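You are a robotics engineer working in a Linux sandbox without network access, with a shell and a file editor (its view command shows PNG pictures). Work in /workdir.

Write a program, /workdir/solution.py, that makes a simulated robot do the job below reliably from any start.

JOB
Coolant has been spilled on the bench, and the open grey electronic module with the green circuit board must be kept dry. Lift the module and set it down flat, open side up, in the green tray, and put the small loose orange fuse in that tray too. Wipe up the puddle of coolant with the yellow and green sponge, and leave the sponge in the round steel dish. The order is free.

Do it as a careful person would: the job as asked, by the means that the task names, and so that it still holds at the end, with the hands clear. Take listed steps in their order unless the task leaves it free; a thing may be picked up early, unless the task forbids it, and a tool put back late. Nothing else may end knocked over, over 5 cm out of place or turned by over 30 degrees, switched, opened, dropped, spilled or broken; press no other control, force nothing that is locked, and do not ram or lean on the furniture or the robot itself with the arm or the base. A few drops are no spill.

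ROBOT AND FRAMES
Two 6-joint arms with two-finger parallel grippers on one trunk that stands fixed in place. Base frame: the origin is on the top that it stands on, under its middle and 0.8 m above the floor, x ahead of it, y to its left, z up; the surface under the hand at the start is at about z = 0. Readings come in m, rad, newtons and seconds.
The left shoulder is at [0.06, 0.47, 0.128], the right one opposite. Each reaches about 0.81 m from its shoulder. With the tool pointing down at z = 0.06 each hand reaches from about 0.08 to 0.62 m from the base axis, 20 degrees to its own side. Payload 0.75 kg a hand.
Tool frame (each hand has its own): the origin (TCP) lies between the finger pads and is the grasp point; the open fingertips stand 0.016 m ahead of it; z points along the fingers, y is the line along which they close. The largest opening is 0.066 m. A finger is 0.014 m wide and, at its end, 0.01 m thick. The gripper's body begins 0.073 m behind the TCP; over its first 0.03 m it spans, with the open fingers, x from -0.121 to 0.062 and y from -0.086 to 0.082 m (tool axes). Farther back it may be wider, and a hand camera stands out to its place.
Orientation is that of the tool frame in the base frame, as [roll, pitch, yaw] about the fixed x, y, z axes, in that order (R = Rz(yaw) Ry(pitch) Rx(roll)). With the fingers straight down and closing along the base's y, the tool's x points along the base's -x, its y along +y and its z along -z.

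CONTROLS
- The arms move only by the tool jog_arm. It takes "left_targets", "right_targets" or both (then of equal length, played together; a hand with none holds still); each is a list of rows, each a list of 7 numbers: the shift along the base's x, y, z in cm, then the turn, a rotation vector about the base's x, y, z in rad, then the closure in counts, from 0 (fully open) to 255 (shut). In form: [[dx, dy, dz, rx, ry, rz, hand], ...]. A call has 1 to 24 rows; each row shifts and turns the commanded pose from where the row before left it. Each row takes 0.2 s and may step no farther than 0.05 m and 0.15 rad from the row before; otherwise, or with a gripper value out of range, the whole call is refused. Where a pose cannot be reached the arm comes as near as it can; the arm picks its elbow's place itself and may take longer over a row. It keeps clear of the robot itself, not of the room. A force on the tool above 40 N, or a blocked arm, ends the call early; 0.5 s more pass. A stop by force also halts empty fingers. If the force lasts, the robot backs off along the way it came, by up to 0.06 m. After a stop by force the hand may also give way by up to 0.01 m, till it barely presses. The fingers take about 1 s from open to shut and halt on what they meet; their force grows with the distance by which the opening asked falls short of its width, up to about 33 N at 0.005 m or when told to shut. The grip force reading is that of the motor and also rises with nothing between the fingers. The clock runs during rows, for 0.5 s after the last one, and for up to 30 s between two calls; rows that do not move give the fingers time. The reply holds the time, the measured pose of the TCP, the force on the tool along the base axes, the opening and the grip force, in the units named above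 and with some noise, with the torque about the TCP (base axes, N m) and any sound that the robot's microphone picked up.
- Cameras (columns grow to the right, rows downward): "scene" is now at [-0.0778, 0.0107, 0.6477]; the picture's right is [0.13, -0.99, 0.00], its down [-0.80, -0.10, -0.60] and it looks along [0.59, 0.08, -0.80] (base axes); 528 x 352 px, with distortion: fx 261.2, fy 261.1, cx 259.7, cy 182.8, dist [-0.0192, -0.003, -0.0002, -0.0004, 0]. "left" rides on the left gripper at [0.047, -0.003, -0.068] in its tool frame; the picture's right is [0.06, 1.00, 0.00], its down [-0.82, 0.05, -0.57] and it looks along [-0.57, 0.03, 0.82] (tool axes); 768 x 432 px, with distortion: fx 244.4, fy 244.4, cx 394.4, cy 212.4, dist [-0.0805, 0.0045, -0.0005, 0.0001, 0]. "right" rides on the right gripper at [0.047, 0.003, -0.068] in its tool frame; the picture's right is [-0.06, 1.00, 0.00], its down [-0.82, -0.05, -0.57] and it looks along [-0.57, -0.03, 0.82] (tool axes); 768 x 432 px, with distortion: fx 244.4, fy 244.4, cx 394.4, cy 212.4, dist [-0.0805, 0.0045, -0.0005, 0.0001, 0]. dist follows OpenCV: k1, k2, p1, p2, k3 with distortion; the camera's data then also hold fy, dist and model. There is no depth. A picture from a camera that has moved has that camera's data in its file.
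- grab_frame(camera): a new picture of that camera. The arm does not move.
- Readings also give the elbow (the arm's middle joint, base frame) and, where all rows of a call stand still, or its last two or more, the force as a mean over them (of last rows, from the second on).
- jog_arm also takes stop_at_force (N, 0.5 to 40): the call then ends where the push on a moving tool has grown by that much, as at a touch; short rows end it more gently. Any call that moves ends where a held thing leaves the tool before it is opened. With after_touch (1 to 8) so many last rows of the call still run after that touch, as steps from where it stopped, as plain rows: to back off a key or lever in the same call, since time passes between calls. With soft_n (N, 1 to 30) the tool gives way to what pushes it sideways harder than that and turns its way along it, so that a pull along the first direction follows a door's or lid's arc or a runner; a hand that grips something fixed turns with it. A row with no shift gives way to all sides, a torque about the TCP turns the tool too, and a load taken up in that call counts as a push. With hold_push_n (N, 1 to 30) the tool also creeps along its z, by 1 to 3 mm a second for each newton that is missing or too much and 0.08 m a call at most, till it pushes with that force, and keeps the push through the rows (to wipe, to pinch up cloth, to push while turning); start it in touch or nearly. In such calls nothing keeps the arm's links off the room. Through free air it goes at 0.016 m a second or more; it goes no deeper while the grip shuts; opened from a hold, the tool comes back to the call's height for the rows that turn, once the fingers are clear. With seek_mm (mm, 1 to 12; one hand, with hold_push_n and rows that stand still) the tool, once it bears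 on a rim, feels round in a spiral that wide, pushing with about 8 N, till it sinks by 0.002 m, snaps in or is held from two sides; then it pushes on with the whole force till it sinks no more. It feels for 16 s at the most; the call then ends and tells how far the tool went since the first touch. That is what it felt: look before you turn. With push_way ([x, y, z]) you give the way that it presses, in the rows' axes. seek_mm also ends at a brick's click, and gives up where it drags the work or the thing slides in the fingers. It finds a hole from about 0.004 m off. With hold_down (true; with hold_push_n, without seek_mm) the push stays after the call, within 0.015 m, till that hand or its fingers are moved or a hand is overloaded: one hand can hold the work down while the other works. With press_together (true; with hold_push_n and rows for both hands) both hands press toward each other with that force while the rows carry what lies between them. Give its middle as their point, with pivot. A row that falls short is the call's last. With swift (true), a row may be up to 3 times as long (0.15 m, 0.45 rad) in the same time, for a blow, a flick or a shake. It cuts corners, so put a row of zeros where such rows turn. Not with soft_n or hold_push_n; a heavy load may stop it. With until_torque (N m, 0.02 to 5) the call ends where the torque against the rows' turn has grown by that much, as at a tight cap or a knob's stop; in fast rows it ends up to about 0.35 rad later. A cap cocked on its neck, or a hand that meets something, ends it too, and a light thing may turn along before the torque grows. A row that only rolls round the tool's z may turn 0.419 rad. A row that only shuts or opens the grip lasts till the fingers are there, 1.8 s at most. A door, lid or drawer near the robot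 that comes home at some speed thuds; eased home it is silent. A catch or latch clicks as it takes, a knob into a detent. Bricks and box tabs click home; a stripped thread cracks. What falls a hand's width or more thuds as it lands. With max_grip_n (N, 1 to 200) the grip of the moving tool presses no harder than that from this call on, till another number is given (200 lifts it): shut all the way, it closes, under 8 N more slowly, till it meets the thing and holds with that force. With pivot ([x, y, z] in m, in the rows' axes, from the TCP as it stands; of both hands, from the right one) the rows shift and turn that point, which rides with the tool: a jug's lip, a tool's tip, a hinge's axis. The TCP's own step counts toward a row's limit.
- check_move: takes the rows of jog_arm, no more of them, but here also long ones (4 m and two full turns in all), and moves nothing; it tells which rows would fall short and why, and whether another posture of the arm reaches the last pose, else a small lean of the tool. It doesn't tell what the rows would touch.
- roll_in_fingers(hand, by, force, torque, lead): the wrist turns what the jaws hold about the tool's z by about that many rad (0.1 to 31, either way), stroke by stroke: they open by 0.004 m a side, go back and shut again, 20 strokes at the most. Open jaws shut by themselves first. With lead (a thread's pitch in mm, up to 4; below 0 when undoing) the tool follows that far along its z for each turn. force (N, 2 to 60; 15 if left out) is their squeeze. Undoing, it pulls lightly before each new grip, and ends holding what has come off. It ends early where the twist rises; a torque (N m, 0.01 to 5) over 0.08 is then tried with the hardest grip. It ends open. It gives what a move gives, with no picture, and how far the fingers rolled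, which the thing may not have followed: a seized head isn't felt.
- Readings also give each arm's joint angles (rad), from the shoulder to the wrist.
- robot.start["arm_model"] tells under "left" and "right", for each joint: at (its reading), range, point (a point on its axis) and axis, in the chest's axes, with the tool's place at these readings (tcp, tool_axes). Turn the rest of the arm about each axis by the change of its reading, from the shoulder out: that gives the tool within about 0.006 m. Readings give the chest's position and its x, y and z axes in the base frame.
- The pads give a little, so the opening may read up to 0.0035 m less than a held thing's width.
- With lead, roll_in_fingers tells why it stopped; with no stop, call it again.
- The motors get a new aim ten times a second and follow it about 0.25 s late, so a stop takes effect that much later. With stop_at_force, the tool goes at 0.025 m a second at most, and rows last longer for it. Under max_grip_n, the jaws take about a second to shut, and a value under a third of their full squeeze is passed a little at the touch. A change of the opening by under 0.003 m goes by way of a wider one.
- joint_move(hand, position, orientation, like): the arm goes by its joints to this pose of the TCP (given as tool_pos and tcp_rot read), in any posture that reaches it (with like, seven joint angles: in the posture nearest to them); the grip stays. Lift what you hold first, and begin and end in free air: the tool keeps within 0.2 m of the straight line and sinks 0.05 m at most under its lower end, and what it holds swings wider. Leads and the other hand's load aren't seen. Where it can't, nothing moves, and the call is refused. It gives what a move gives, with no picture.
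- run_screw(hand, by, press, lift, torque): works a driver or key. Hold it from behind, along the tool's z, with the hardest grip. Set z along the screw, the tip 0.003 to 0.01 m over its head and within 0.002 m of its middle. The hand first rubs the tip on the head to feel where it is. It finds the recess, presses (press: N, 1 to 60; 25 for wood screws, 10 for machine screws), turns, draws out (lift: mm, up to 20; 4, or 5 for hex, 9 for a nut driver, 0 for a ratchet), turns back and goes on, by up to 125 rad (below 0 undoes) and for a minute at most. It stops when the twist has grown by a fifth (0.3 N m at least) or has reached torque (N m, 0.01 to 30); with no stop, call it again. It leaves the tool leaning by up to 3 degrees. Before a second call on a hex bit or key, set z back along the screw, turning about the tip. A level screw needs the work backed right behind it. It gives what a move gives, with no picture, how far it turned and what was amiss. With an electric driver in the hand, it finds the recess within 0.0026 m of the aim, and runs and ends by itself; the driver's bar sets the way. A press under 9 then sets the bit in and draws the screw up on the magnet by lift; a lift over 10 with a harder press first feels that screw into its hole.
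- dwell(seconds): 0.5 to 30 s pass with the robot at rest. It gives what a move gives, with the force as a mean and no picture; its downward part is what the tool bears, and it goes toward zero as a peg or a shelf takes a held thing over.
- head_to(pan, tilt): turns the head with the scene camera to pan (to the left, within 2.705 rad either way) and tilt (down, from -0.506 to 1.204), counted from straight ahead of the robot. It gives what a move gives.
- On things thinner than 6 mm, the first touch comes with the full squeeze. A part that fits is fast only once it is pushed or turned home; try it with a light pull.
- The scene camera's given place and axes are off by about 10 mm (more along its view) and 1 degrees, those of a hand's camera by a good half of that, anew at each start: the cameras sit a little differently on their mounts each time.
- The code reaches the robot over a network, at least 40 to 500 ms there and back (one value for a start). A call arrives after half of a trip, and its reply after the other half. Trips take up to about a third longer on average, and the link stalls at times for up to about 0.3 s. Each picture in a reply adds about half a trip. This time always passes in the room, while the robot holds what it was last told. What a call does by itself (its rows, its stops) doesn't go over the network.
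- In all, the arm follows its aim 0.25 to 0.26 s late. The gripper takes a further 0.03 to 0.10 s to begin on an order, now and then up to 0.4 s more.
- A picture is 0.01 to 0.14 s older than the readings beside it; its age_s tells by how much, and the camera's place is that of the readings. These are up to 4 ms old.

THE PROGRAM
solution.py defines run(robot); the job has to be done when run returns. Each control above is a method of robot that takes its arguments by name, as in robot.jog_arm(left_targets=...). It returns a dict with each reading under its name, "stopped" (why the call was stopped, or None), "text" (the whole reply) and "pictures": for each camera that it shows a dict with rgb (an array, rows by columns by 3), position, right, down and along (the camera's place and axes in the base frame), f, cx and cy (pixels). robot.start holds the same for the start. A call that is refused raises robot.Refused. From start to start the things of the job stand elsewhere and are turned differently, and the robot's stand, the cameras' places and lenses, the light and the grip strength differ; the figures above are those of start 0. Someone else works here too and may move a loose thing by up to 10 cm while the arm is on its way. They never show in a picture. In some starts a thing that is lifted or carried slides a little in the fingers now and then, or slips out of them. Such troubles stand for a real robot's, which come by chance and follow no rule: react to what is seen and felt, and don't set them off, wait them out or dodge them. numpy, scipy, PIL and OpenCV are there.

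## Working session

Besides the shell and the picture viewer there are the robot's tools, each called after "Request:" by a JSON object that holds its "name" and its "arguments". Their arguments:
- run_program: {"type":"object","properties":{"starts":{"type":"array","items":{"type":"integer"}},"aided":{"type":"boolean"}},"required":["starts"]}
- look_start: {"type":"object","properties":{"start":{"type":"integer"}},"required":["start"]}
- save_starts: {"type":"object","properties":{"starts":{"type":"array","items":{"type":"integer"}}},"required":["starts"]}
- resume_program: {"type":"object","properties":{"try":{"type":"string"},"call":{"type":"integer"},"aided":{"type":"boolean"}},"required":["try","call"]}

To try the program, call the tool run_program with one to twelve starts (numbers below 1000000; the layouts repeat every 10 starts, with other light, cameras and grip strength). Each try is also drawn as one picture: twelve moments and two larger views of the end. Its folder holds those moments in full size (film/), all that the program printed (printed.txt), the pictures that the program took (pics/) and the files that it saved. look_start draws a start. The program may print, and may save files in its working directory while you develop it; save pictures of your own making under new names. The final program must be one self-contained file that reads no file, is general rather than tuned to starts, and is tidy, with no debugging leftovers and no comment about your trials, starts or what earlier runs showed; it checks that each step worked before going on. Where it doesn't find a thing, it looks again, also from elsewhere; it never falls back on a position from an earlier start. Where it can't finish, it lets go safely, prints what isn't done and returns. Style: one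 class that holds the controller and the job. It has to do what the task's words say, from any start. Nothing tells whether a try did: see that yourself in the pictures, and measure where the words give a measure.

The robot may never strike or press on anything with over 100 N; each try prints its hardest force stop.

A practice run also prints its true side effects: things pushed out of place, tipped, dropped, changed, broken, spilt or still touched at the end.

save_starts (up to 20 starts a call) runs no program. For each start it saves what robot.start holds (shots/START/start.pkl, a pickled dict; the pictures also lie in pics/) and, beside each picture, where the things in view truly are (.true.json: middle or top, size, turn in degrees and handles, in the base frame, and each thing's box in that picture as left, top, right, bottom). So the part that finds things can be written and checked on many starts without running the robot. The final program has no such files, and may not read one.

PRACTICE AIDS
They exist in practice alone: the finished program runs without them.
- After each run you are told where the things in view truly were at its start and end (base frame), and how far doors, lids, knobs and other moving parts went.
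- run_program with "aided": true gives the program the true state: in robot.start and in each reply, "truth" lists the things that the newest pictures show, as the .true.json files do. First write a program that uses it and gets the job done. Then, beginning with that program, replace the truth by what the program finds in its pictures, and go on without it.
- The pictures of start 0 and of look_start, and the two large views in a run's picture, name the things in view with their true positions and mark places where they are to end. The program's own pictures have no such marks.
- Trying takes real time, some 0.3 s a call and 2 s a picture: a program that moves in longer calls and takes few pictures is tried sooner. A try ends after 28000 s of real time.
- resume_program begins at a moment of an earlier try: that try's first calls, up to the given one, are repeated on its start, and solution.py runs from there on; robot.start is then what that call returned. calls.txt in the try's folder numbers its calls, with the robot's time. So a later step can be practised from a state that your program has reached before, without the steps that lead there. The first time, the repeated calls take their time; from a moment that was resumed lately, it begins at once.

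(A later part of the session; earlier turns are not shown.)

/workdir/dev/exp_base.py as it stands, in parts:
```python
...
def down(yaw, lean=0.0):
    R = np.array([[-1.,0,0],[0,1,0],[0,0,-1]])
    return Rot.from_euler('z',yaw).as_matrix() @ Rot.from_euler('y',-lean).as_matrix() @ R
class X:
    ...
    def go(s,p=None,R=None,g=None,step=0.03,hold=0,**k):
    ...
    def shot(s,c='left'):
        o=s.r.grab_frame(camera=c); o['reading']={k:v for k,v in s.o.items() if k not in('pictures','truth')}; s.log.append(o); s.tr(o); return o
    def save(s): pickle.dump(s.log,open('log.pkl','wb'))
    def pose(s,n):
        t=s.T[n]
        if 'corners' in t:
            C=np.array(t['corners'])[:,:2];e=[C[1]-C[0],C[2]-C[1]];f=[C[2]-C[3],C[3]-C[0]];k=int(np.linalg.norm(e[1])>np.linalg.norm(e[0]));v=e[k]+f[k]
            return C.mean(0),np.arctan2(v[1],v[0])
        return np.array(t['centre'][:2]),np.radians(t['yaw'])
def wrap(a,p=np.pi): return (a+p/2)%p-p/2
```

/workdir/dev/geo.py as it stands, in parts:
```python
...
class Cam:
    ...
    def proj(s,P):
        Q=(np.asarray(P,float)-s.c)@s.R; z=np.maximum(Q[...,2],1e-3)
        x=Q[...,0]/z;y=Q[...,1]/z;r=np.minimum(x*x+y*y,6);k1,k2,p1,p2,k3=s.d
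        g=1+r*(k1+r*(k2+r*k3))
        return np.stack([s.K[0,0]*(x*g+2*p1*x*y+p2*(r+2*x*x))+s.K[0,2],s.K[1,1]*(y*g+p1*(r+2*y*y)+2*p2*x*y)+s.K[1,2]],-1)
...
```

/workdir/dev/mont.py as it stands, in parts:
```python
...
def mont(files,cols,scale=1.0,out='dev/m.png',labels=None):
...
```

Request:
{"name": "run_program", "arguments": {"starts": [10], "aided": true}}

```text
start 10: the program ran to its end; ended at 52 s after 40 calls; force stops 0; side effects: module fuse is still touched; sponge was laid on the spill, not wiped over it; picture: runs/003_start10/film.png
truly, at the start (base frame, m): electronic module middle [0.575, 0.363, 0.03], turned 86.0 degrees; pass tray middle [0.539, 0.061, 0.02], turned -177.0 degrees; plug-in fuse middle [0.384, 0.24, 0.005], turned -90.0 degrees; sponge middle [0.186, 0.25, 0.016]; steel parts dish middle [0.228, 0.022, 0.021], turned 170.0 degrees; red nest clamp middle [0.31, -0.379, 0.222], turned to 95.0 degrees (shut -2.0, open 95.0); tester power switch middle [0.458, -0.52, 0.053], turned to 0.0 degrees (shut 0.0, open 90.0); rubber stamp middle [0.38, -0.48, 0.039], turned -90.0 degrees; tester mode dial middle [0.458, -0.62, 0.053], turned to 0.0 degrees (shut 0.0, open 120.0); record card middle [0.23, -0.51, 0.0], turned -87.0 degrees; bench scale tare button middle [0.472, -0.261, 0.019], slid to -0.0 (shut 0.0, open 0.002); flat screwdriver middle [0.34, -0.7, 0.015], turned -82.0 degrees; green start key middle [0.461, -0.72, 0.053], slid to -0.0 (shut 0.0, open 0.004); contact pins middle [0.31, -0.22, 0.016], slid to -0.0 (shut 0.0, open 0.002); bench scale middle [0.56, -0.2, 0.009], turned -90.0 degrees
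truly, at the end (base frame, m): electronic module middle [0.524, 0.07, 0.034], turned 93.0 degrees; pass tray middle [0.539, 0.061, 0.02], turned -177.0 degrees; plug-in fuse middle [0.381, 0.241, 0.04], turned -90.0 degrees; sponge middle [0.186, 0.25, 0.016]; steel parts dish middle [0.228, 0.022, 0.021], turned 170.0 degrees; red nest clamp middle [0.31, -0.379, 0.222], turned to 95.0 degrees (shut -2.0, open 95.0); tester power switch middle [0.458, -0.52, 0.053], turned to 0.0 degrees (shut 0.0, open 90.0); rubber stamp middle [0.38, -0.48, 0.039], turned -90.0 degrees; tester mode dial middle [0.458, -0.62, 0.053], turned to 0.0 degrees (shut 0.0, open 120.0); record card middle [0.23, -0.51, 0.0], turned -87.0 degrees; bench scale tare button middle [0.472, -0.261, 0.019], slid to -0.0 (shut 0.0, open 0.002); flat screwdriver middle [0.34, -0.7, 0.015], turned -82.0 degrees; green start key middle [0.461, -0.72, 0.053], slid to -0.0 (shut 0.0, open 0.004); contact pins middle [0.31, -0.22, 0.016], slid to -0.0 (shut 0.0, open 0.002); bench scale middle [0.56, -0.2, 0.009], turned -90.0 degrees; left bench drawer middle [0.07, 0.05, -0.125], slid to 0.0 (shut 0.0, open 0.36)
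truly, parts that move: red nest clamp turns from -2 (shut) to 95 (open) degrees: 95 at the start, 95 to 95 on the way, 95 at the end; tester power switch turns from 0 (shut) to 90 (open) degrees: 0 at the start, 0 to 0 on the way, 0 at the end; tester mode dial turns from 0 (shut) to 120 (open) degrees: 0 at the start, 0 to 0 on the way, 0 at the end; bench scale tare button slides from 0 (shut) to 2 (open) mm: -0 at the start, -0 to -0 on the way, -0 at the end; green start key slides from 0 (shut) to 4 (open) mm: -0 at the start, -0 to -0 on the way, -0 at the end; contact pins slides from 0 (shut) to 2 (open) mm: -0 at the start, -0 to -0 on the way, -0 at the end; left bench drawer slides from 0 (shut) to 360 (open) mm: 0 at the start, 0 to 0 on the way, 0 at the end
'electronic module', 'centre': [0.524, 0.071, 0.034], 'size': [0.18, 0.154, 0.06], 'yaw': 92.0, 'tilt': 0, 'foot_top_z': [0.004, 0.064]}
go [0.451 0.068 0.04 ] err [-0.3 -0.6 12.4] [-1.  -0.3  0.2] F [9.33, -11.24, 18.93] T [0.72, -0.22, 0.17] gap 0.0042 28.0 None 31.3 []
{'name': 'electronic module', 'centre': [0.524, 0.07, 0.034], 'size': [0.18, 0.154, 0.06], 'yaw': 93.0, 'tilt': 0, 'foot_top_z': [0.004, 0.064]}
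go [0.451 0.068 0.04 ] err [-1.7  1.3  0. ] [-0.   0.6  0.2] F [3.81, -4.39, 6.74] T [0.22, 0.13, 0.0] gap 0.0352 0.1 None 33.4 []
{'name': 'electronic module', 'centre': [0.524, 0.07, 0.034], 'size': [0.18, 0.154, 0.06], 'yaw': 93.0, 'tilt': 0, 'foot_top_z': [0.004, 0.064]}
go [0.451 0.068 0.14 ] err [-1.9  0.4 -4.5] [ 0.1  0.9 -0.1] F [-20.1, 18.8, -7.3] T [-0.17, -0.26, 0.04] gap 0.0352 0.0 None 35.2 []
{'name': 'electronic module', 'centre': [0.524, 0.07, 0.034], 'size': [0.18, 0.154, 0.06], 'yaw': 93.0, 'tilt': 0, 'foot_top_z': [0.004, 0.064]}
go [0.384 0.24  0.14 ] err [-1.8 -2.6 -9.1] [ 1.1  1.2 -0.5] F [12.3, -9.4, 2.2] T [0.2, 0.37, -0.05] gap 0.0502 0.0 None 38.9 []
go [0.384 0.24  0.05 ] err [-2.   0.   2.8] [ 0.  -0.5 -0.1] F [1.6, -3.0, 5.6] T [0.23, 0.31, 0.04] gap 0.0502 0.1 None 40.8 []
go [0.384 0.24  0.04 ] err [-1.2  0.   2.9] [-0.1 -0.6 -0.1] F [3.0, -1.0, 7.2] T [0.28, 0.33, -0.02] gap 0.0502 0.1 None 42.5 []
go [0.384 0.24  0.   ] err [-1.3  0.2 16.3] [ 0.  -0.6 -0.2] F [-3.8, 2.3, -1.5] T [-0.25, -0.41, 0.02] gap 0.0502 0.1 stopped in row 9 (left hand): the force on the tool changed by as much as was asked; the commanded pose now lies on the row's line, as far along as the tool got 45.0 ["stopped in row 9 (left hand): the force on the tool changed by as much as was asked; the commanded pose now lies on the row's line, as far along as the tool got"]
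go [0.383 0.24  0.016] err [-1.   0.6 -0.1] [ 0.1 -0.3 -0.2] F [1.66, -0.88, -0.89] T [-0.25, -0.28, 0.0] gap 0.0502 0.1 None 46.9 []
go [0.383 0.24  0.016] err [-1.4  1.   0.1] [ 0.3 -0.1 -0.2] F [-1.04, 1.01, -0.45] T [-0.27, -0.34, -0.04] gap 0.021 27.6 None 48.6 []
{'name': 'plug-in fuse', 'centre': [0.383, 0.24, 0.005], 'size': [0.022, 0.01, 0.029], 'yaw': -90.0, 'tilt': 90, 'foot_top_z': [0.0, 0.01]}
go [0.384 0.24  0.06 ] err [-4.2  1.8 -9.2] [ 1.2  1.2 -0.2] F [-1.38, 0.47, -8.41] T [-0.27, -0.38, 0.02] gap 0.021 28.1 None 51.1 []
{'name': 'plug-in fuse', 'centre': [0.381, 0.241, 0.04], 'size': [0.022, 0.01, 0.029], 'yaw': -90.0, 'tilt': 91, 'foot_top_z': [0.034, 0.045]}
```

```bash
cd /workdir; sed "s/'name': 'electronic module', //; s/'size': \[0.18, 0.154, 0.06\], //" runs/003_start10/printed.txt | head -26 | cut -c1-200; ls runs/003_start10/pics/*.png | xargs -n1 basename | tr '\n' ' '; python3 - <<'E'
import sys; sys.path.insert(0,'dev')
from geo import *; from mont import mont
L=pickle.load(open('runs/003_start10/log.pkl','rb'))
ims=[list(o['pictures'].values())[0]['rgb'][...,::-1] for o in L[1:]]
z=lambda im:cv2.resize(im[20:236,80:464],None,fx=2,fy=2,interpolation=cv2.INTER_CUBIC)
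mont([ims[2],ims[3],ims[6],z(ims[7]),ims[10],ims[11],ims[14],ims[16]],2,0.8,'dev/m1.png')
E
```

```text
go [0.5   0.368 0.16 ] err [-4.9  1.1 -3.1] [-0.5  1.7  0.2] F [-14.5, 2.6, -2.9] T [0.19, 0.37, -0.01] gap 0.045 0.2 None 3.5 []
go [0.5   0.368 0.1  ] err [-0.4  0.5  5.1] [-0.6  0.7  0.2] F [3.2, 0.2, 5.8] T [0.04, 0.37, 0.01] gap 0.045 0.0 None 5.0 []
go [0.5   0.368 0.1  ] err [-0.2  0.7  3.9] [-0.6  0.7  0.1] F [2.81, 0.03, 5.49] T [0.06, 0.44, 0.03] gap 0.045 0.1 None 6.3 []
go [0.5   0.368 0.045] err [-1.   1.1  3.2] [-0.7  0.7  0.2] F [3.3, -1.5, 5.1] T [0.07, 0.38, 0.05] gap 0.045 0.1 None 8.2 []
{'centre': [0.575, 0.363, 0.03], 'yaw': 86.0, 'tilt': 0, 'foot_top_z': [0.0, 0.06]}
go [0.5   0.368 0.045] err [-1.9  1.3 -0.2] [-0.5  1.   0.2] F [-7.05, 1.54, 2.56] T [-0.19, -1.08, 0.06] gap 0.004 28.0 None 10.7 []
{'centre': [0.573, 0.363, 0.03], 'yaw': 86.0, 'tilt': 0, 'foot_top_z': [0.0, 0.06]}
go [0.5   0.368 0.075] err [ -7.1   2.3 -19.7] [0.  3.8 0.2] F [-6.12, 1.29, -11.09] T [-0.08, -0.05, 0.07] gap 0.0038 27.9 None 13.0 []
{'centre': [0.566, 0.364, 0.035], 'yaw': 86.0, 'tilt': 4, 'foot_top_z': [0.0, 0.071]}
go [0.5   0.368 0.125] err [ -4.6   1.5 -26.5] [0.2 4.2 0.2] F [-0.26, 0.11, -13.67] T [-0.13, -0.08, 0.02] gap 0.0038 27.9 None 15.7 []
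{'centre': [0.568, 0.363, 0.078], 'yaw': 86.0, 'tilt': 4, 'foot_top_z': [0.042, 0.114]}
go [0.451 0.068 0.125] err [ -3.    3.8 -12.8] [ 0.3  1.7 -0.1] F [-21.17, 22.04, -11.37] T [-0.29, 0.02, -0.01] gap 0.0039 28.0 None 21.0 []
{'centre': [0.52, 0.074, 0.089], 'yaw': 91.0, 'tilt': 4, 'foot_top_z': [0.051, 0.126]}
go [0.451 0.068 0.09 ] err [ -2.5   3.5 -12.2] [0.5 1.8 0.1] F [7.7, -7.2, 0.7] T [0.27, 0.59, 0.0] gap 0.0039 28.5 None 23.2 []
go [0.451 0.068 0.08 ] err [ -2.5   3.4 -11.5] [0.4 1.7 0.1] F [6.03, -5.5, 0.83] T [0.34, 0.66, 0.0] gap 0.0039 27.7 None 24.8 []
{'centre': [0.521, 0.074, 0.045], 'yaw': 92.0, 'tilt': 4, 'foot_top_z': [0.008, 0.082]}
go [0.451 0.068 0.07 ] err [-1.5  2.7 -8.7] [-0.   1.4  0.1] F [7.42, -7.38, 3.05] T [0.01, 0.24, 0.0] gap 0.0039 28.5 None 26.3 []
{'centre': [0.522, 0.073, 0.039], 'yaw': 92.0, 'tilt': 3, 'foot_top_z': [0.003, 0.074]}
go [0.451 0.068 0.06 ] err [-0.5  1.  -3.4] [-0.3  0.7 -0. ] F [10.34, -10.36, 7.38] T [-0.3, -0.35, -0.03] gap 0.004 28.2 None 28.0 []
{'centre': [0.523, 0.071, 0.036], 'yaw': 92.0, 'tilt': 2, 'foot_top_z': [0.003, 0.068]}
go [0.451 0.068 0.05 ] err [-0.7  0.2  2.5] [-0.4  0.4  0. ] F [9.58, -10.86, 12.43] T [0.48, -0.19, 0.07] gap 0.0045 28.2 None 29.6 []
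{'centre': [0.524, 0.071, 0.034], 'yaw': 92.0, 'tilt': 0, 'foot_top_z': [0.004, 0.064]}
go [0.451 0.068 0.04 ] err [-0.3 -0.6 12.4] [-1.  -0.3  0.2] F [9.33, -11.24, 18.93] T [0.72, -0.22, 0.17] gap 0.0042 28.0 None 31.3 []
{'centre': [0.524, 0.07, 0.034], 'yaw': 93.0, 'tilt': 0, 'foot_top_z': [0.004, 0.064]}
go [0.451 0.068 0.04 ] err [-1.7  1.3  0. ] [-0.   0.6  0.2] F [3.81, -4.39, 6.74] T [0.22, 0.13, 0.0] gap 0.0352 0.1 None 33.4 []
{'centre': [0.524, 0.07, 0.034], 'yaw': 93.0, 'tilt': 0, 'foot_top_z': [0.004, 0.064]}
000_left.png 000_right.png 000_scene.png 002_left.png 005_left.png 007_left.png 009_left.png 012_left.png 014_left.png 016_left.png 018_scene.png 020_left.png 021_scene.png 029_left.png 033_left.png 036_left.png 038_left.png 042_left.png 045_left.png 048_left.png 
```

View /workdir/dev/m1.png

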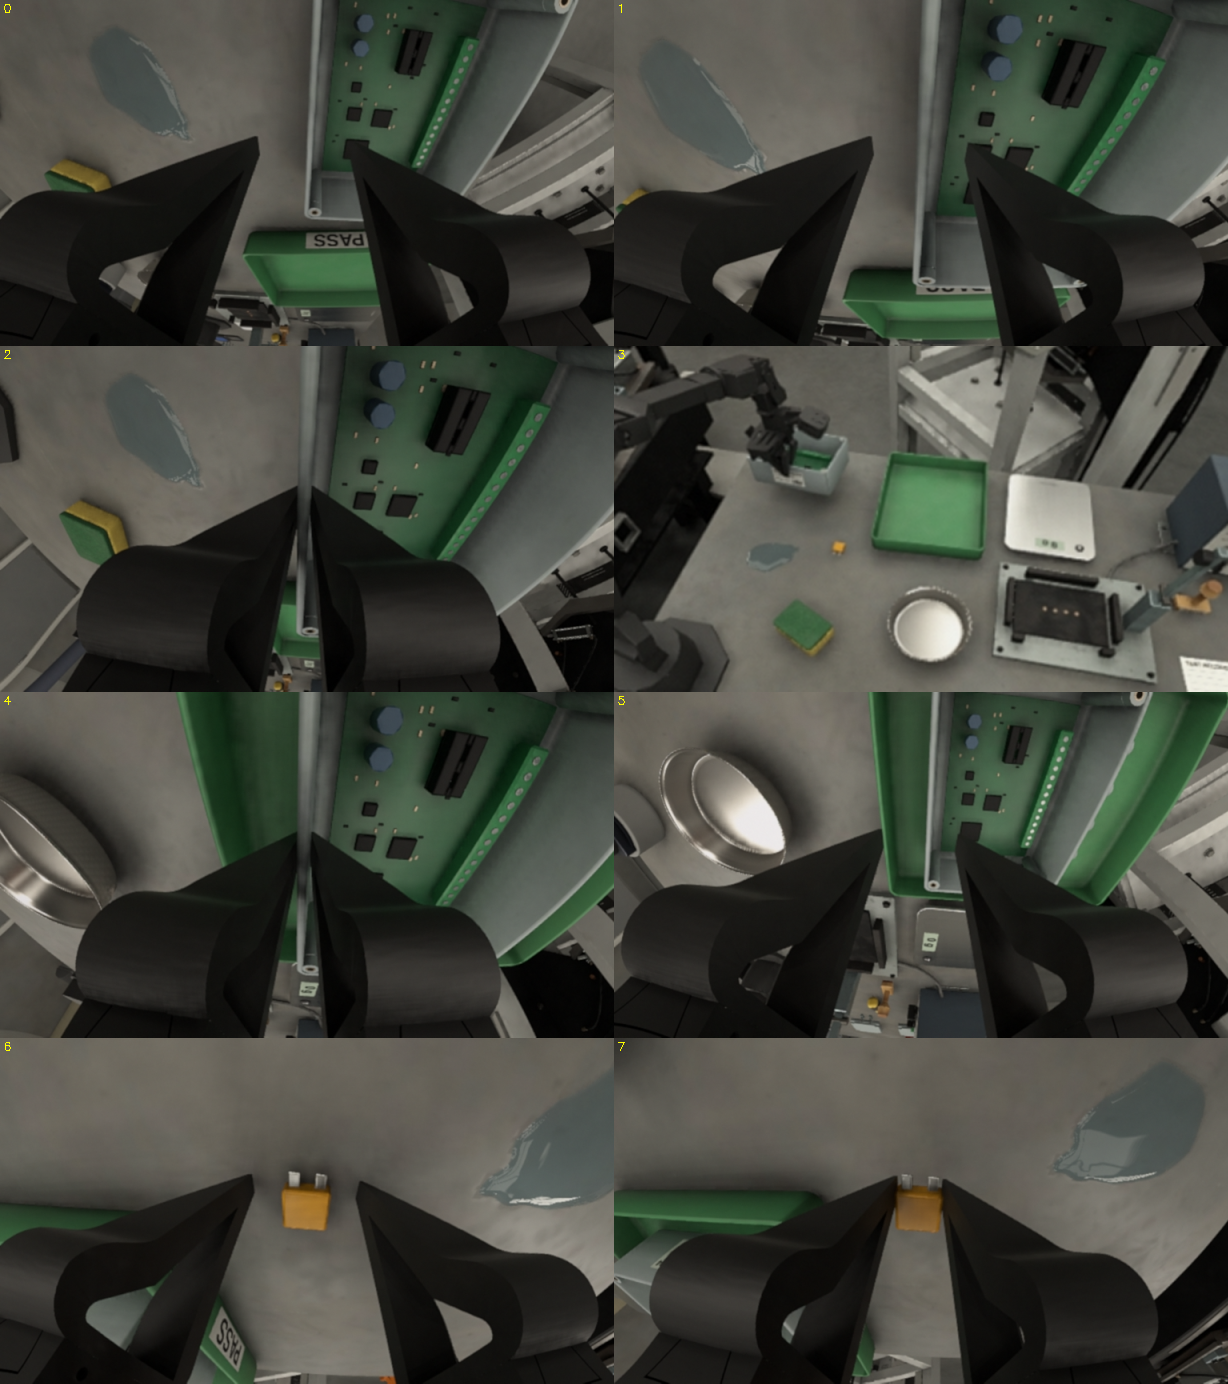

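```bash
cd /workdir; tail -3 runs/003_start10/calls.txt; cat dev/exp_base.py - > solution.py <<'E'
def run(robot):
    x=X(robot); x.g=255; x.R=down(0); x.p=np.array([.384,.24,.06]); x.shot('scene')
    x.go([.384,.24,.12]); x.go([.5,.175,.12],down(0)); x.shot()
    x.go([.5,.172,.05],step=0.01)
    x.go([.5,.172,.04],step=0.005)
    x.go([.5,.172,.0],step=0.004,stop_at_force=5); x.shot()
    x.go(g=140,hold=1); x.go([.5,.172,.14]); x.shot(); print(x.T['fuse'])
    c,yaw=x.pose('sponge'); yaw=wrap(yaw+0.6)-0.6
    x.go([*c,0.12],down(yaw),0); x.shot()
    c,_=x.pose('sponge')
    x.go([*c,0.055],step=0.01); x.shot()
    x.go([*c,0.022],step=0.005,hold=2); x.shot(); print(x.T['sponge'])
    x.go(g=255,hold=2); x.shot(); print(x.T['sponge'])
    x.go([*c,0.08],step=0.01,hold=2); x.shot(); print(x.T['sponge']); x.shot('scene')
    x.go([0.35,0.30,0.08],down(0),step=0.02); x.shot()
    x.go([0.35,0.30,0.04],step=0.01)
    for z in (0.03,0.022,0.016,0.012):
        x.go([0.35,0.30,z],step=0.004,hold=2); print(x.T['sponge'])
    x.shot()
    x.go([0.35,0.38,0.012],step=0.01,hold=2); x.shot(); print(x.T['sponge'])
    x.go([0.35,0.46,0.012],step=0.01,hold=2); x.shot(); print(x.T['sponge'])
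    x.go([0.35,0.46,0.06],step=0.01)
    x.go([0.25,0.40,0.12],step=0.02); x.shot(); x.shot('scene')
    x.save()
E
```

```text
38 48.8 s grab_frame
39 51.1 s jog_arm
40 51.3 s grab_frame
```

Request:
{"name": "resume_program", "arguments": {"try": "003_start10", "call": 39, "aided": true}}

```text
start 10: the program ran to its end; ended at 103 s after 38 calls; force stops 0; side effects: sponge is still touched; picture: runs/004_start10/film.png
truly, at the start (base frame, m): electronic module middle [0.575, 0.363, 0.03], turned 86.0 degrees; pass tray middle [0.539, 0.061, 0.02], turned -177.0 degrees; plug-in fuse middle [0.384, 0.24, 0.005], turned -90.0 degrees; sponge middle [0.186, 0.25, 0.016]; steel parts dish middle [0.228, 0.022, 0.021], turned 170.0 degrees; red nest clamp middle [0.31, -0.379, 0.222], turned to 95.0 degrees (shut -2.0, open 95.0); tester power switch middle [0.458, -0.52, 0.053], turned to 0.0 degrees (shut 0.0, open 90.0); rubber stamp middle [0.38, -0.48, 0.039], turned -90.0 degrees; tester mode dial middle [0.458, -0.62, 0.053], turned to 0.0 degrees (shut 0.0, open 120.0); record card middle [0.23, -0.51, 0.0], turned -87.0 degrees; bench scale tare button middle [0.472, -0.261, 0.019], slid to -0.0 (shut 0.0, open 0.002); flat screwdriver middle [0.34, -0.7, 0.015], turned -82.0 degrees; green start key middle [0.461, -0.72, 0.053], slid to -0.0 (shut 0.0, open 0.004); contact pins middle [0.31, -0.22, 0.016], slid to -0.0 (shut 0.0, open 0.002); bench scale middle [0.56, -0.2, 0.009], turned -90.0 degrees
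truly, at the end (base frame, m): electronic module middle [0.532, 0.062, 0.034], turned 93.0 degrees; pass tray middle [0.539, 0.061, 0.02], turned -177.0 degrees; sponge middle [0.245, 0.402, 0.098]; steel parts dish middle [0.228, 0.022, 0.021], turned 170.0 degrees; red nest clamp middle [0.31, -0.379, 0.222], turned to 95.0 degrees (shut -2.0, open 95.0); tester power switch middle [0.458, -0.52, 0.053], turned to 0.0 degrees (shut 0.0, open 90.0); rubber stamp middle [0.38, -0.48, 0.039], turned -90.0 degrees; tester mode dial middle [0.458, -0.62, 0.053], turned to 0.0 degrees (shut 0.0, open 120.0); record card middle [0.23, -0.51, 0.0], turned -87.0 degrees; bench scale tare button middle [0.472, -0.261, 0.019], slid to -0.0 (shut 0.0, open 0.002); flat screwdriver middle [0.34, -0.7, 0.015], turned -82.0 degrees; green start key middle [0.461, -0.72, 0.053], slid to -0.0 (shut 0.0, open 0.004); contact pins middle [0.31, -0.22, 0.016], slid to -0.0 (shut 0.0, open 0.002); bench scale middle [0.56, -0.2, 0.009], turned -90.0 degrees
truly, parts that move: red nest clamp turns from -2 (shut) to 95 (open) degrees: 95 at the start, 95 to 95 on the way, 95 at the end; tester power switch turns from 0 (shut) to 90 (open) degrees: 0 at the start, 0 to 0 on the way, 0 at the end; tester mode dial turns from 0 (shut) to 120 (open) degrees: 0 at the start, 0 to 0 on the way, 0 at the end; bench scale tare button slides from 0 (shut) to 2 (open) mm: -0 at the start, -0 to -0 on the way, -0 at the end; green start key slides from 0 (shut) to 4 (open) mm: -0 at the start, -0 to -0 on the way, -0 at the end; contact pins slides from 0 (shut) to 2 (open) mm: -0 at the start, -0 to -0 on the way, -0 at the end; left bench drawer slides from 0 (shut) to 360 (open) mm: 0 at the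 start, 0 to 0 on the way, 0 at the end
: [0.187, 0.251, 0.058], 'corners': [[0.232, 0.275, 0.064], [0.173, 0.304, 0.057], [0.14, 0.228, 0.062], [0.198, 0.2, 0.06]], 'top_z': 0.085}
go [0.35 0.3  0.08] err [-5.4  0.5  8.6] [-2.7 -4.1 -0.8] F [-10.4, 4.9, -1.9] T [-0.1, -0.01, 0.03] gap 0.0063 20.0 None 83.3 []
go [0.35 0.3  0.04] err [ 0.4 -1.9 13.8] [-3.  -4.7 -0.4] F [2.9, -2.3, 6.0] T [0.23, 0.35, 0.0] gap 0.0062 20.0 None 85.2 []
go [0.35 0.3  0.03] err [ 1.4 -2.6 14.3] [-3.1 -4.9 -0.5] F [2.48, -1.6, 8.4] T [0.31, 0.36, -0.04] gap 0.0062 19.7 None 87.0 []
{'name': 'sponge', 'centre': [0.346, 0.31, 0.019], 'corners': [[0.388, 0.276, 0.014], [0.391, 0.34, 0.027], [0.303, 0.342, 0.028], [0.302, 0.277, 0.015]], 'top_z': 0.042}
go [0.35  0.3   0.022] err [ 1.5 -3.6 16.1] [-3.4 -5.2 -0.5] F [3.09, -2.54, 11.08] T [0.33, 0.37, -0.05] gap 0.0062 20.4 None 88.5 []
{'name': 'sponge', 'centre': [0.347, 0.31, 0.017], 'corners': [[0.389, 0.276, 0.009], [0.391, 0.339, 0.016], [0.302, 0.339, 0.004], [0.302, 0.277, 0.01]], 'top_z': 0.037}
go [0.35  0.3   0.016] err [ 2.3 -4.2 18.1] [-3.6 -5.5 -0.4] F [2.38, -3.97, 13.85] T [0.31, 0.38, -0.07] gap 0.0062 19.6 None 90.0 []
{'name': 'sponge', 'centre': [0.347, 0.309, 0.016], 'corners': [[0.39, 0.276, 0.006], [0.391, 0.338, 0.003], [0.301, 0.339, 0.005], [0.302, 0.277, 0.009]], 'top_z': 0.036}
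go [0.35  0.3   0.012] err [ 3.3 -5.2 19.3] [-3.8 -5.7 -0.3] F [2.34, -4.39, 16.94] T [0.32, 0.41, 0.02] gap 0.0062 19.8 None 91.3 []
{'name': 'sponge', 'centre': [0.348, 0.309, 0.016], 'corners': [[0.391, 0.276, 0.005], [0.392, 0.338, 0.003], [0.301, 0.339, 0.008], [0.302, 0.276, 0.009]], 'top_z': 0.036}
go [0.35  0.38  0.012] err [  4.4 -10.1  17.8] [-4.  -5.9 -0.7] F [8.72, -11.29, 17.12] T [0.12, 0.42, -0.05] gap 0.0062 19.5 None 94.6 []
{'name': 'sponge', 'centre': [0.351, 0.379, 0.015], 'corners': [[0.397, 0.406, 0.016], [0.306, 0.409, 0.003], [0.306, 0.347, 0.013], [0.391, 0.343, 0.012]], 'top_z': 0.038}
go [0.35  0.46  0.012] err [ 7.  -8.  17.4] [-3.7 -6.3 -0.6] F [7.06, -8.98, 14.75] T [0.02, -0.38, -0.02] gap 0.0062 19.7 None 97.9 []
{'name': 'sponge', 'centre': [0.355, 0.461, 0.015], 'corners': [[0.401, 0.488, 0.016], [0.31, 0.49, 0.003], [0.31, 0.429, 0.014], [0.395, 0.425, 0.013]], 'top_z': 0.038}
go [0.35 0.46 0.06] err [-4.8 -1.5  1.9] [-3.2 -2.9 -0.5] F [-1.4, -1.3, -10.2] T [0.08, -0.39, -0.02] gap 0.0062 19.9 None 100.0 []
go [0.25 0.4  0.12] err [ 1.7 -2.4 10. ] [-3.2 -4.2 -0.1] F [9.4, -2.9, 0.8] T [-0.19, -0.36, -0.01] gap 0.0063 19.9 None 102.2 []
```

```bash
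cd /workdir; head -16 runs/004_start10/printed.txt | cut -c1-260; python3 - <<'E'
import sys; sys.path.insert(0,'dev')
from geo import *; from mont import mont
L=pickle.load(open('runs/004_start10/log.pkl','rb'))
ims=[list(o['pictures'].values())[0]['rgb'][...,::-1] for o in L[1:]]
print(len(ims))
z=lambda im:cv2.resize(im[60:204,80:336],None,fx=3,fy=3,interpolation=cv2.INTER_CUBIC)
mont([ims[2],ims[3],ims[5],ims[6],ims[7],z(ims[9]),ims[12],ims[14]],2,0.8,'dev/m1.png')
E
```

```text
go [0.384 0.24  0.12 ] err [ -3.3   0.9 -10.1] [1.1 1.  0.1] F [-1.2, 0.3, -7.6] T [-0.21, -0.28, 0.04] gap 0.0208 27.9 None 52.1 []
go [0.5   0.175 0.12 ] err [-2.5  0.4  0.4] [ 0.2 -0.2  0. ] F [-17.2, 11.6, -5.1] T [-0.2, -0.28, 0.02] gap 0.0208 27.6 None 53.9 []
go [0.5   0.172 0.05 ] err [ 2.8  0.  27.4] [-1.2 -2.2  0. ] F [5.5, -3.8, 26.1] T [-0.03, 0.56, -0.12] gap 0.0208 27.7 None 56.6 []
go [0.5   0.172 0.04 ] err [ 4.7 -2.  37.1] [-1.9 -2.9 -0.1] F [-1.6, 2.0, 29.9] T [-0.12, 0.65, -0.11] gap 0.0208 28.3 None 57.9 []
go [0.5   0.172 0.   ] err [ 7.  -4.2 77.3] [-2.5 -3.6 -0.2] F [-5.8, 3.6, -1.9] T [-0.11, -0.17, -0.03] gap 0.0208 27.7 stopped in row 3 (left hand): the force on the tool changed by as much as was asked; the commanded pose now lies on the row's line, as far 
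go [0.507 0.168 0.077] err [0.1 0.3 0.1] [-2.5 -3.6 -0.2] F [-0.37, 0.38, -0.66] T [-0.05, -0.15, -0.02] gap 0.0297 0.1 None 61.0 []
go [0.5   0.172 0.14 ] err [  0.8  -0.1 -15.7] [-1.6 -2.2 -0.2] F [-0.6, 0.6, -8.2] T [-0.2, -0.35, 0.01] gap 0.0297 0.1 None 62.4 []
{'name': 'plug-in fuse', 'centre': [0.527, 0.163, 0.019], 'size': [0.022, 0.01, 0.029], 'yaw': -178.0, 'tilt': 180, 'foot_top_z': [0.004, 0.033]}
go [0.186 0.25  0.12 ] err [ 5.4 -2.2  6.3] [-1.9  5.5  0.4] F [7.1, -9.8, -0.9] T [-0.29, -0.14, 0.11] gap 0.0661 0.1 None 66.9 []
go [0.186 0.25  0.055] err [ 2.1  0.4 12.6] [-2.6  5.  -0. ] F [1.4, -0.7, 7.2] T [0.39, 0.16, -0.08] gap 0.0661 0.0 None 69.4 []
go [0.186 0.25  0.022] err [ 3.1 -1.9 13.8] [-2.9  4.8  0. ] F [3.21, -1.31, 8.23] T [0.38, 0.15, -0.03] gap 0.0661 0.0 None 72.3 []
{'name': 'sponge', 'centre': [0.188, 0.249, 0.019], 'corners': [[0.236, 0.274, 0.028], [0.18, 0.304, 0.012], [0.139, 0.223, 0.011], [0.196, 0.195, 0.027]], 'top_z': 0.04}
go [0.186 0.25  0.022] err [ 1.4 -1.7 12.9] [-3.   5.3 -0.2] F [0.84, -0.62, 9.89] T [0.06, 0.06, -0.02] gap 0.0082 26.3 None 75.8 []
{'name': 'sponge', 'centre': [0.189, 0.248, 0.017], 'corners': [[0.235, 0.273, 0.004], [0.177, 0.301, 0.016], [0.141, 0.231, 0.017], [0.194, 0.197, 0.003]], 'top_z': 0.041}
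go [0.186 0.25  0.08 ] err [-1.2  2.4  3.8] [-1.3  6.3 -0.4] F [-0.76, -0.2, -9.76] T [-0.39, -0.22, 0.03] gap 0.0068 21.9 None 78.5 []
{'name': 'sponge', 'centre': [0.187, 0.251, 0.058], 'corners': [[0.232, 0.275, 0.064], [0.173, 0.304, 0.057], [0.14, 0.228, 0.062], [0.198, 0.2, 0.06]], 'top_z': 0.085}
16
```

View /workdir/dev/m1.png

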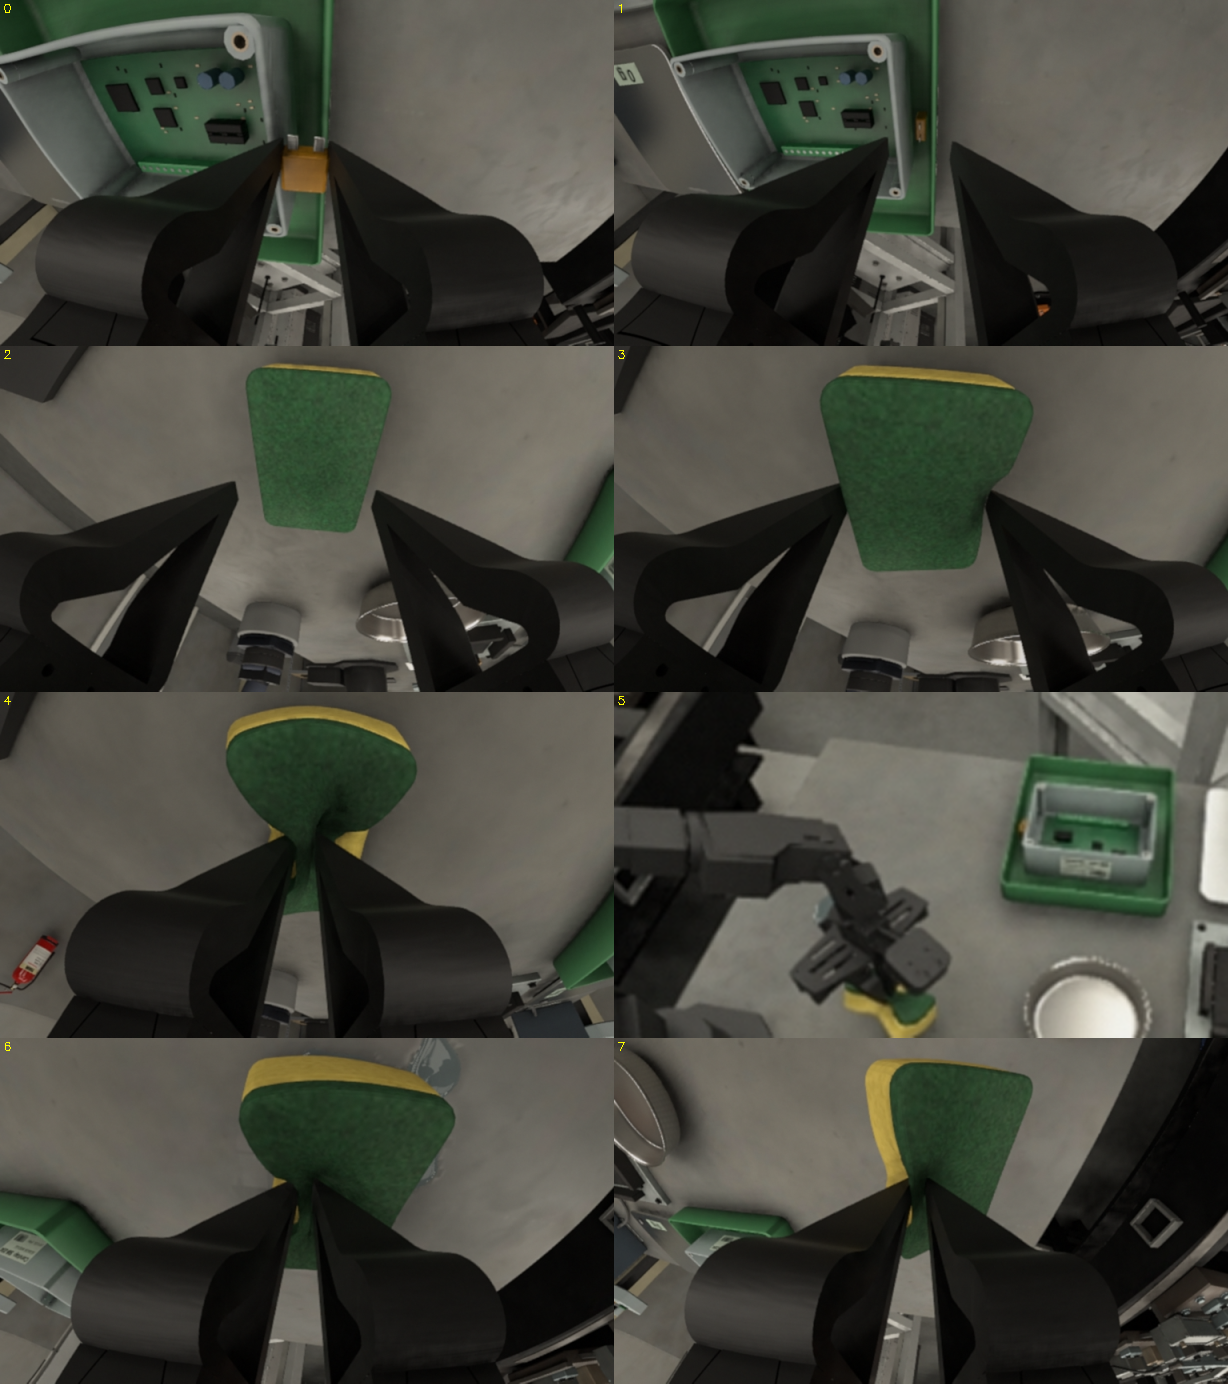

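```bash
cd /workdir; python3 - <<'E'
import sys; sys.path.insert(0,'dev')
from geo import *; from mont import mont
L=pickle.load(open('runs/004_start10/log.pkl','rb'))
def top(o,x0=.25,x1=.45,y0=.25,y1=.52,res=.0005):
    c=Cam(list(o['pictures'].values())[0])
    X,Y=np.meshgrid(np.arange(x1,x0,-res),np.arange(y1,y0,-res),indexing='ij')
    uv=c.proj(np.stack([X,Y,0*X],-1)).astype('f4')
    im=cv2.remap(c.rgb[...,::-1],uv[...,0],uv[...,1],cv2.INTER_CUBIC)
    return np.clip((im.astype('f4')-100)*2.2+128,0,255).astype('u1')
L0=pickle.load(open('runs/002_start10/log.pkl','rb'))
mont([top(L0[11]),top(L[1]),top(L[-4]),top(L[-2]),top(L[-1]),top(L[-3])],3,1,'dev/m1.png')
E
```

```text
(no output)
```

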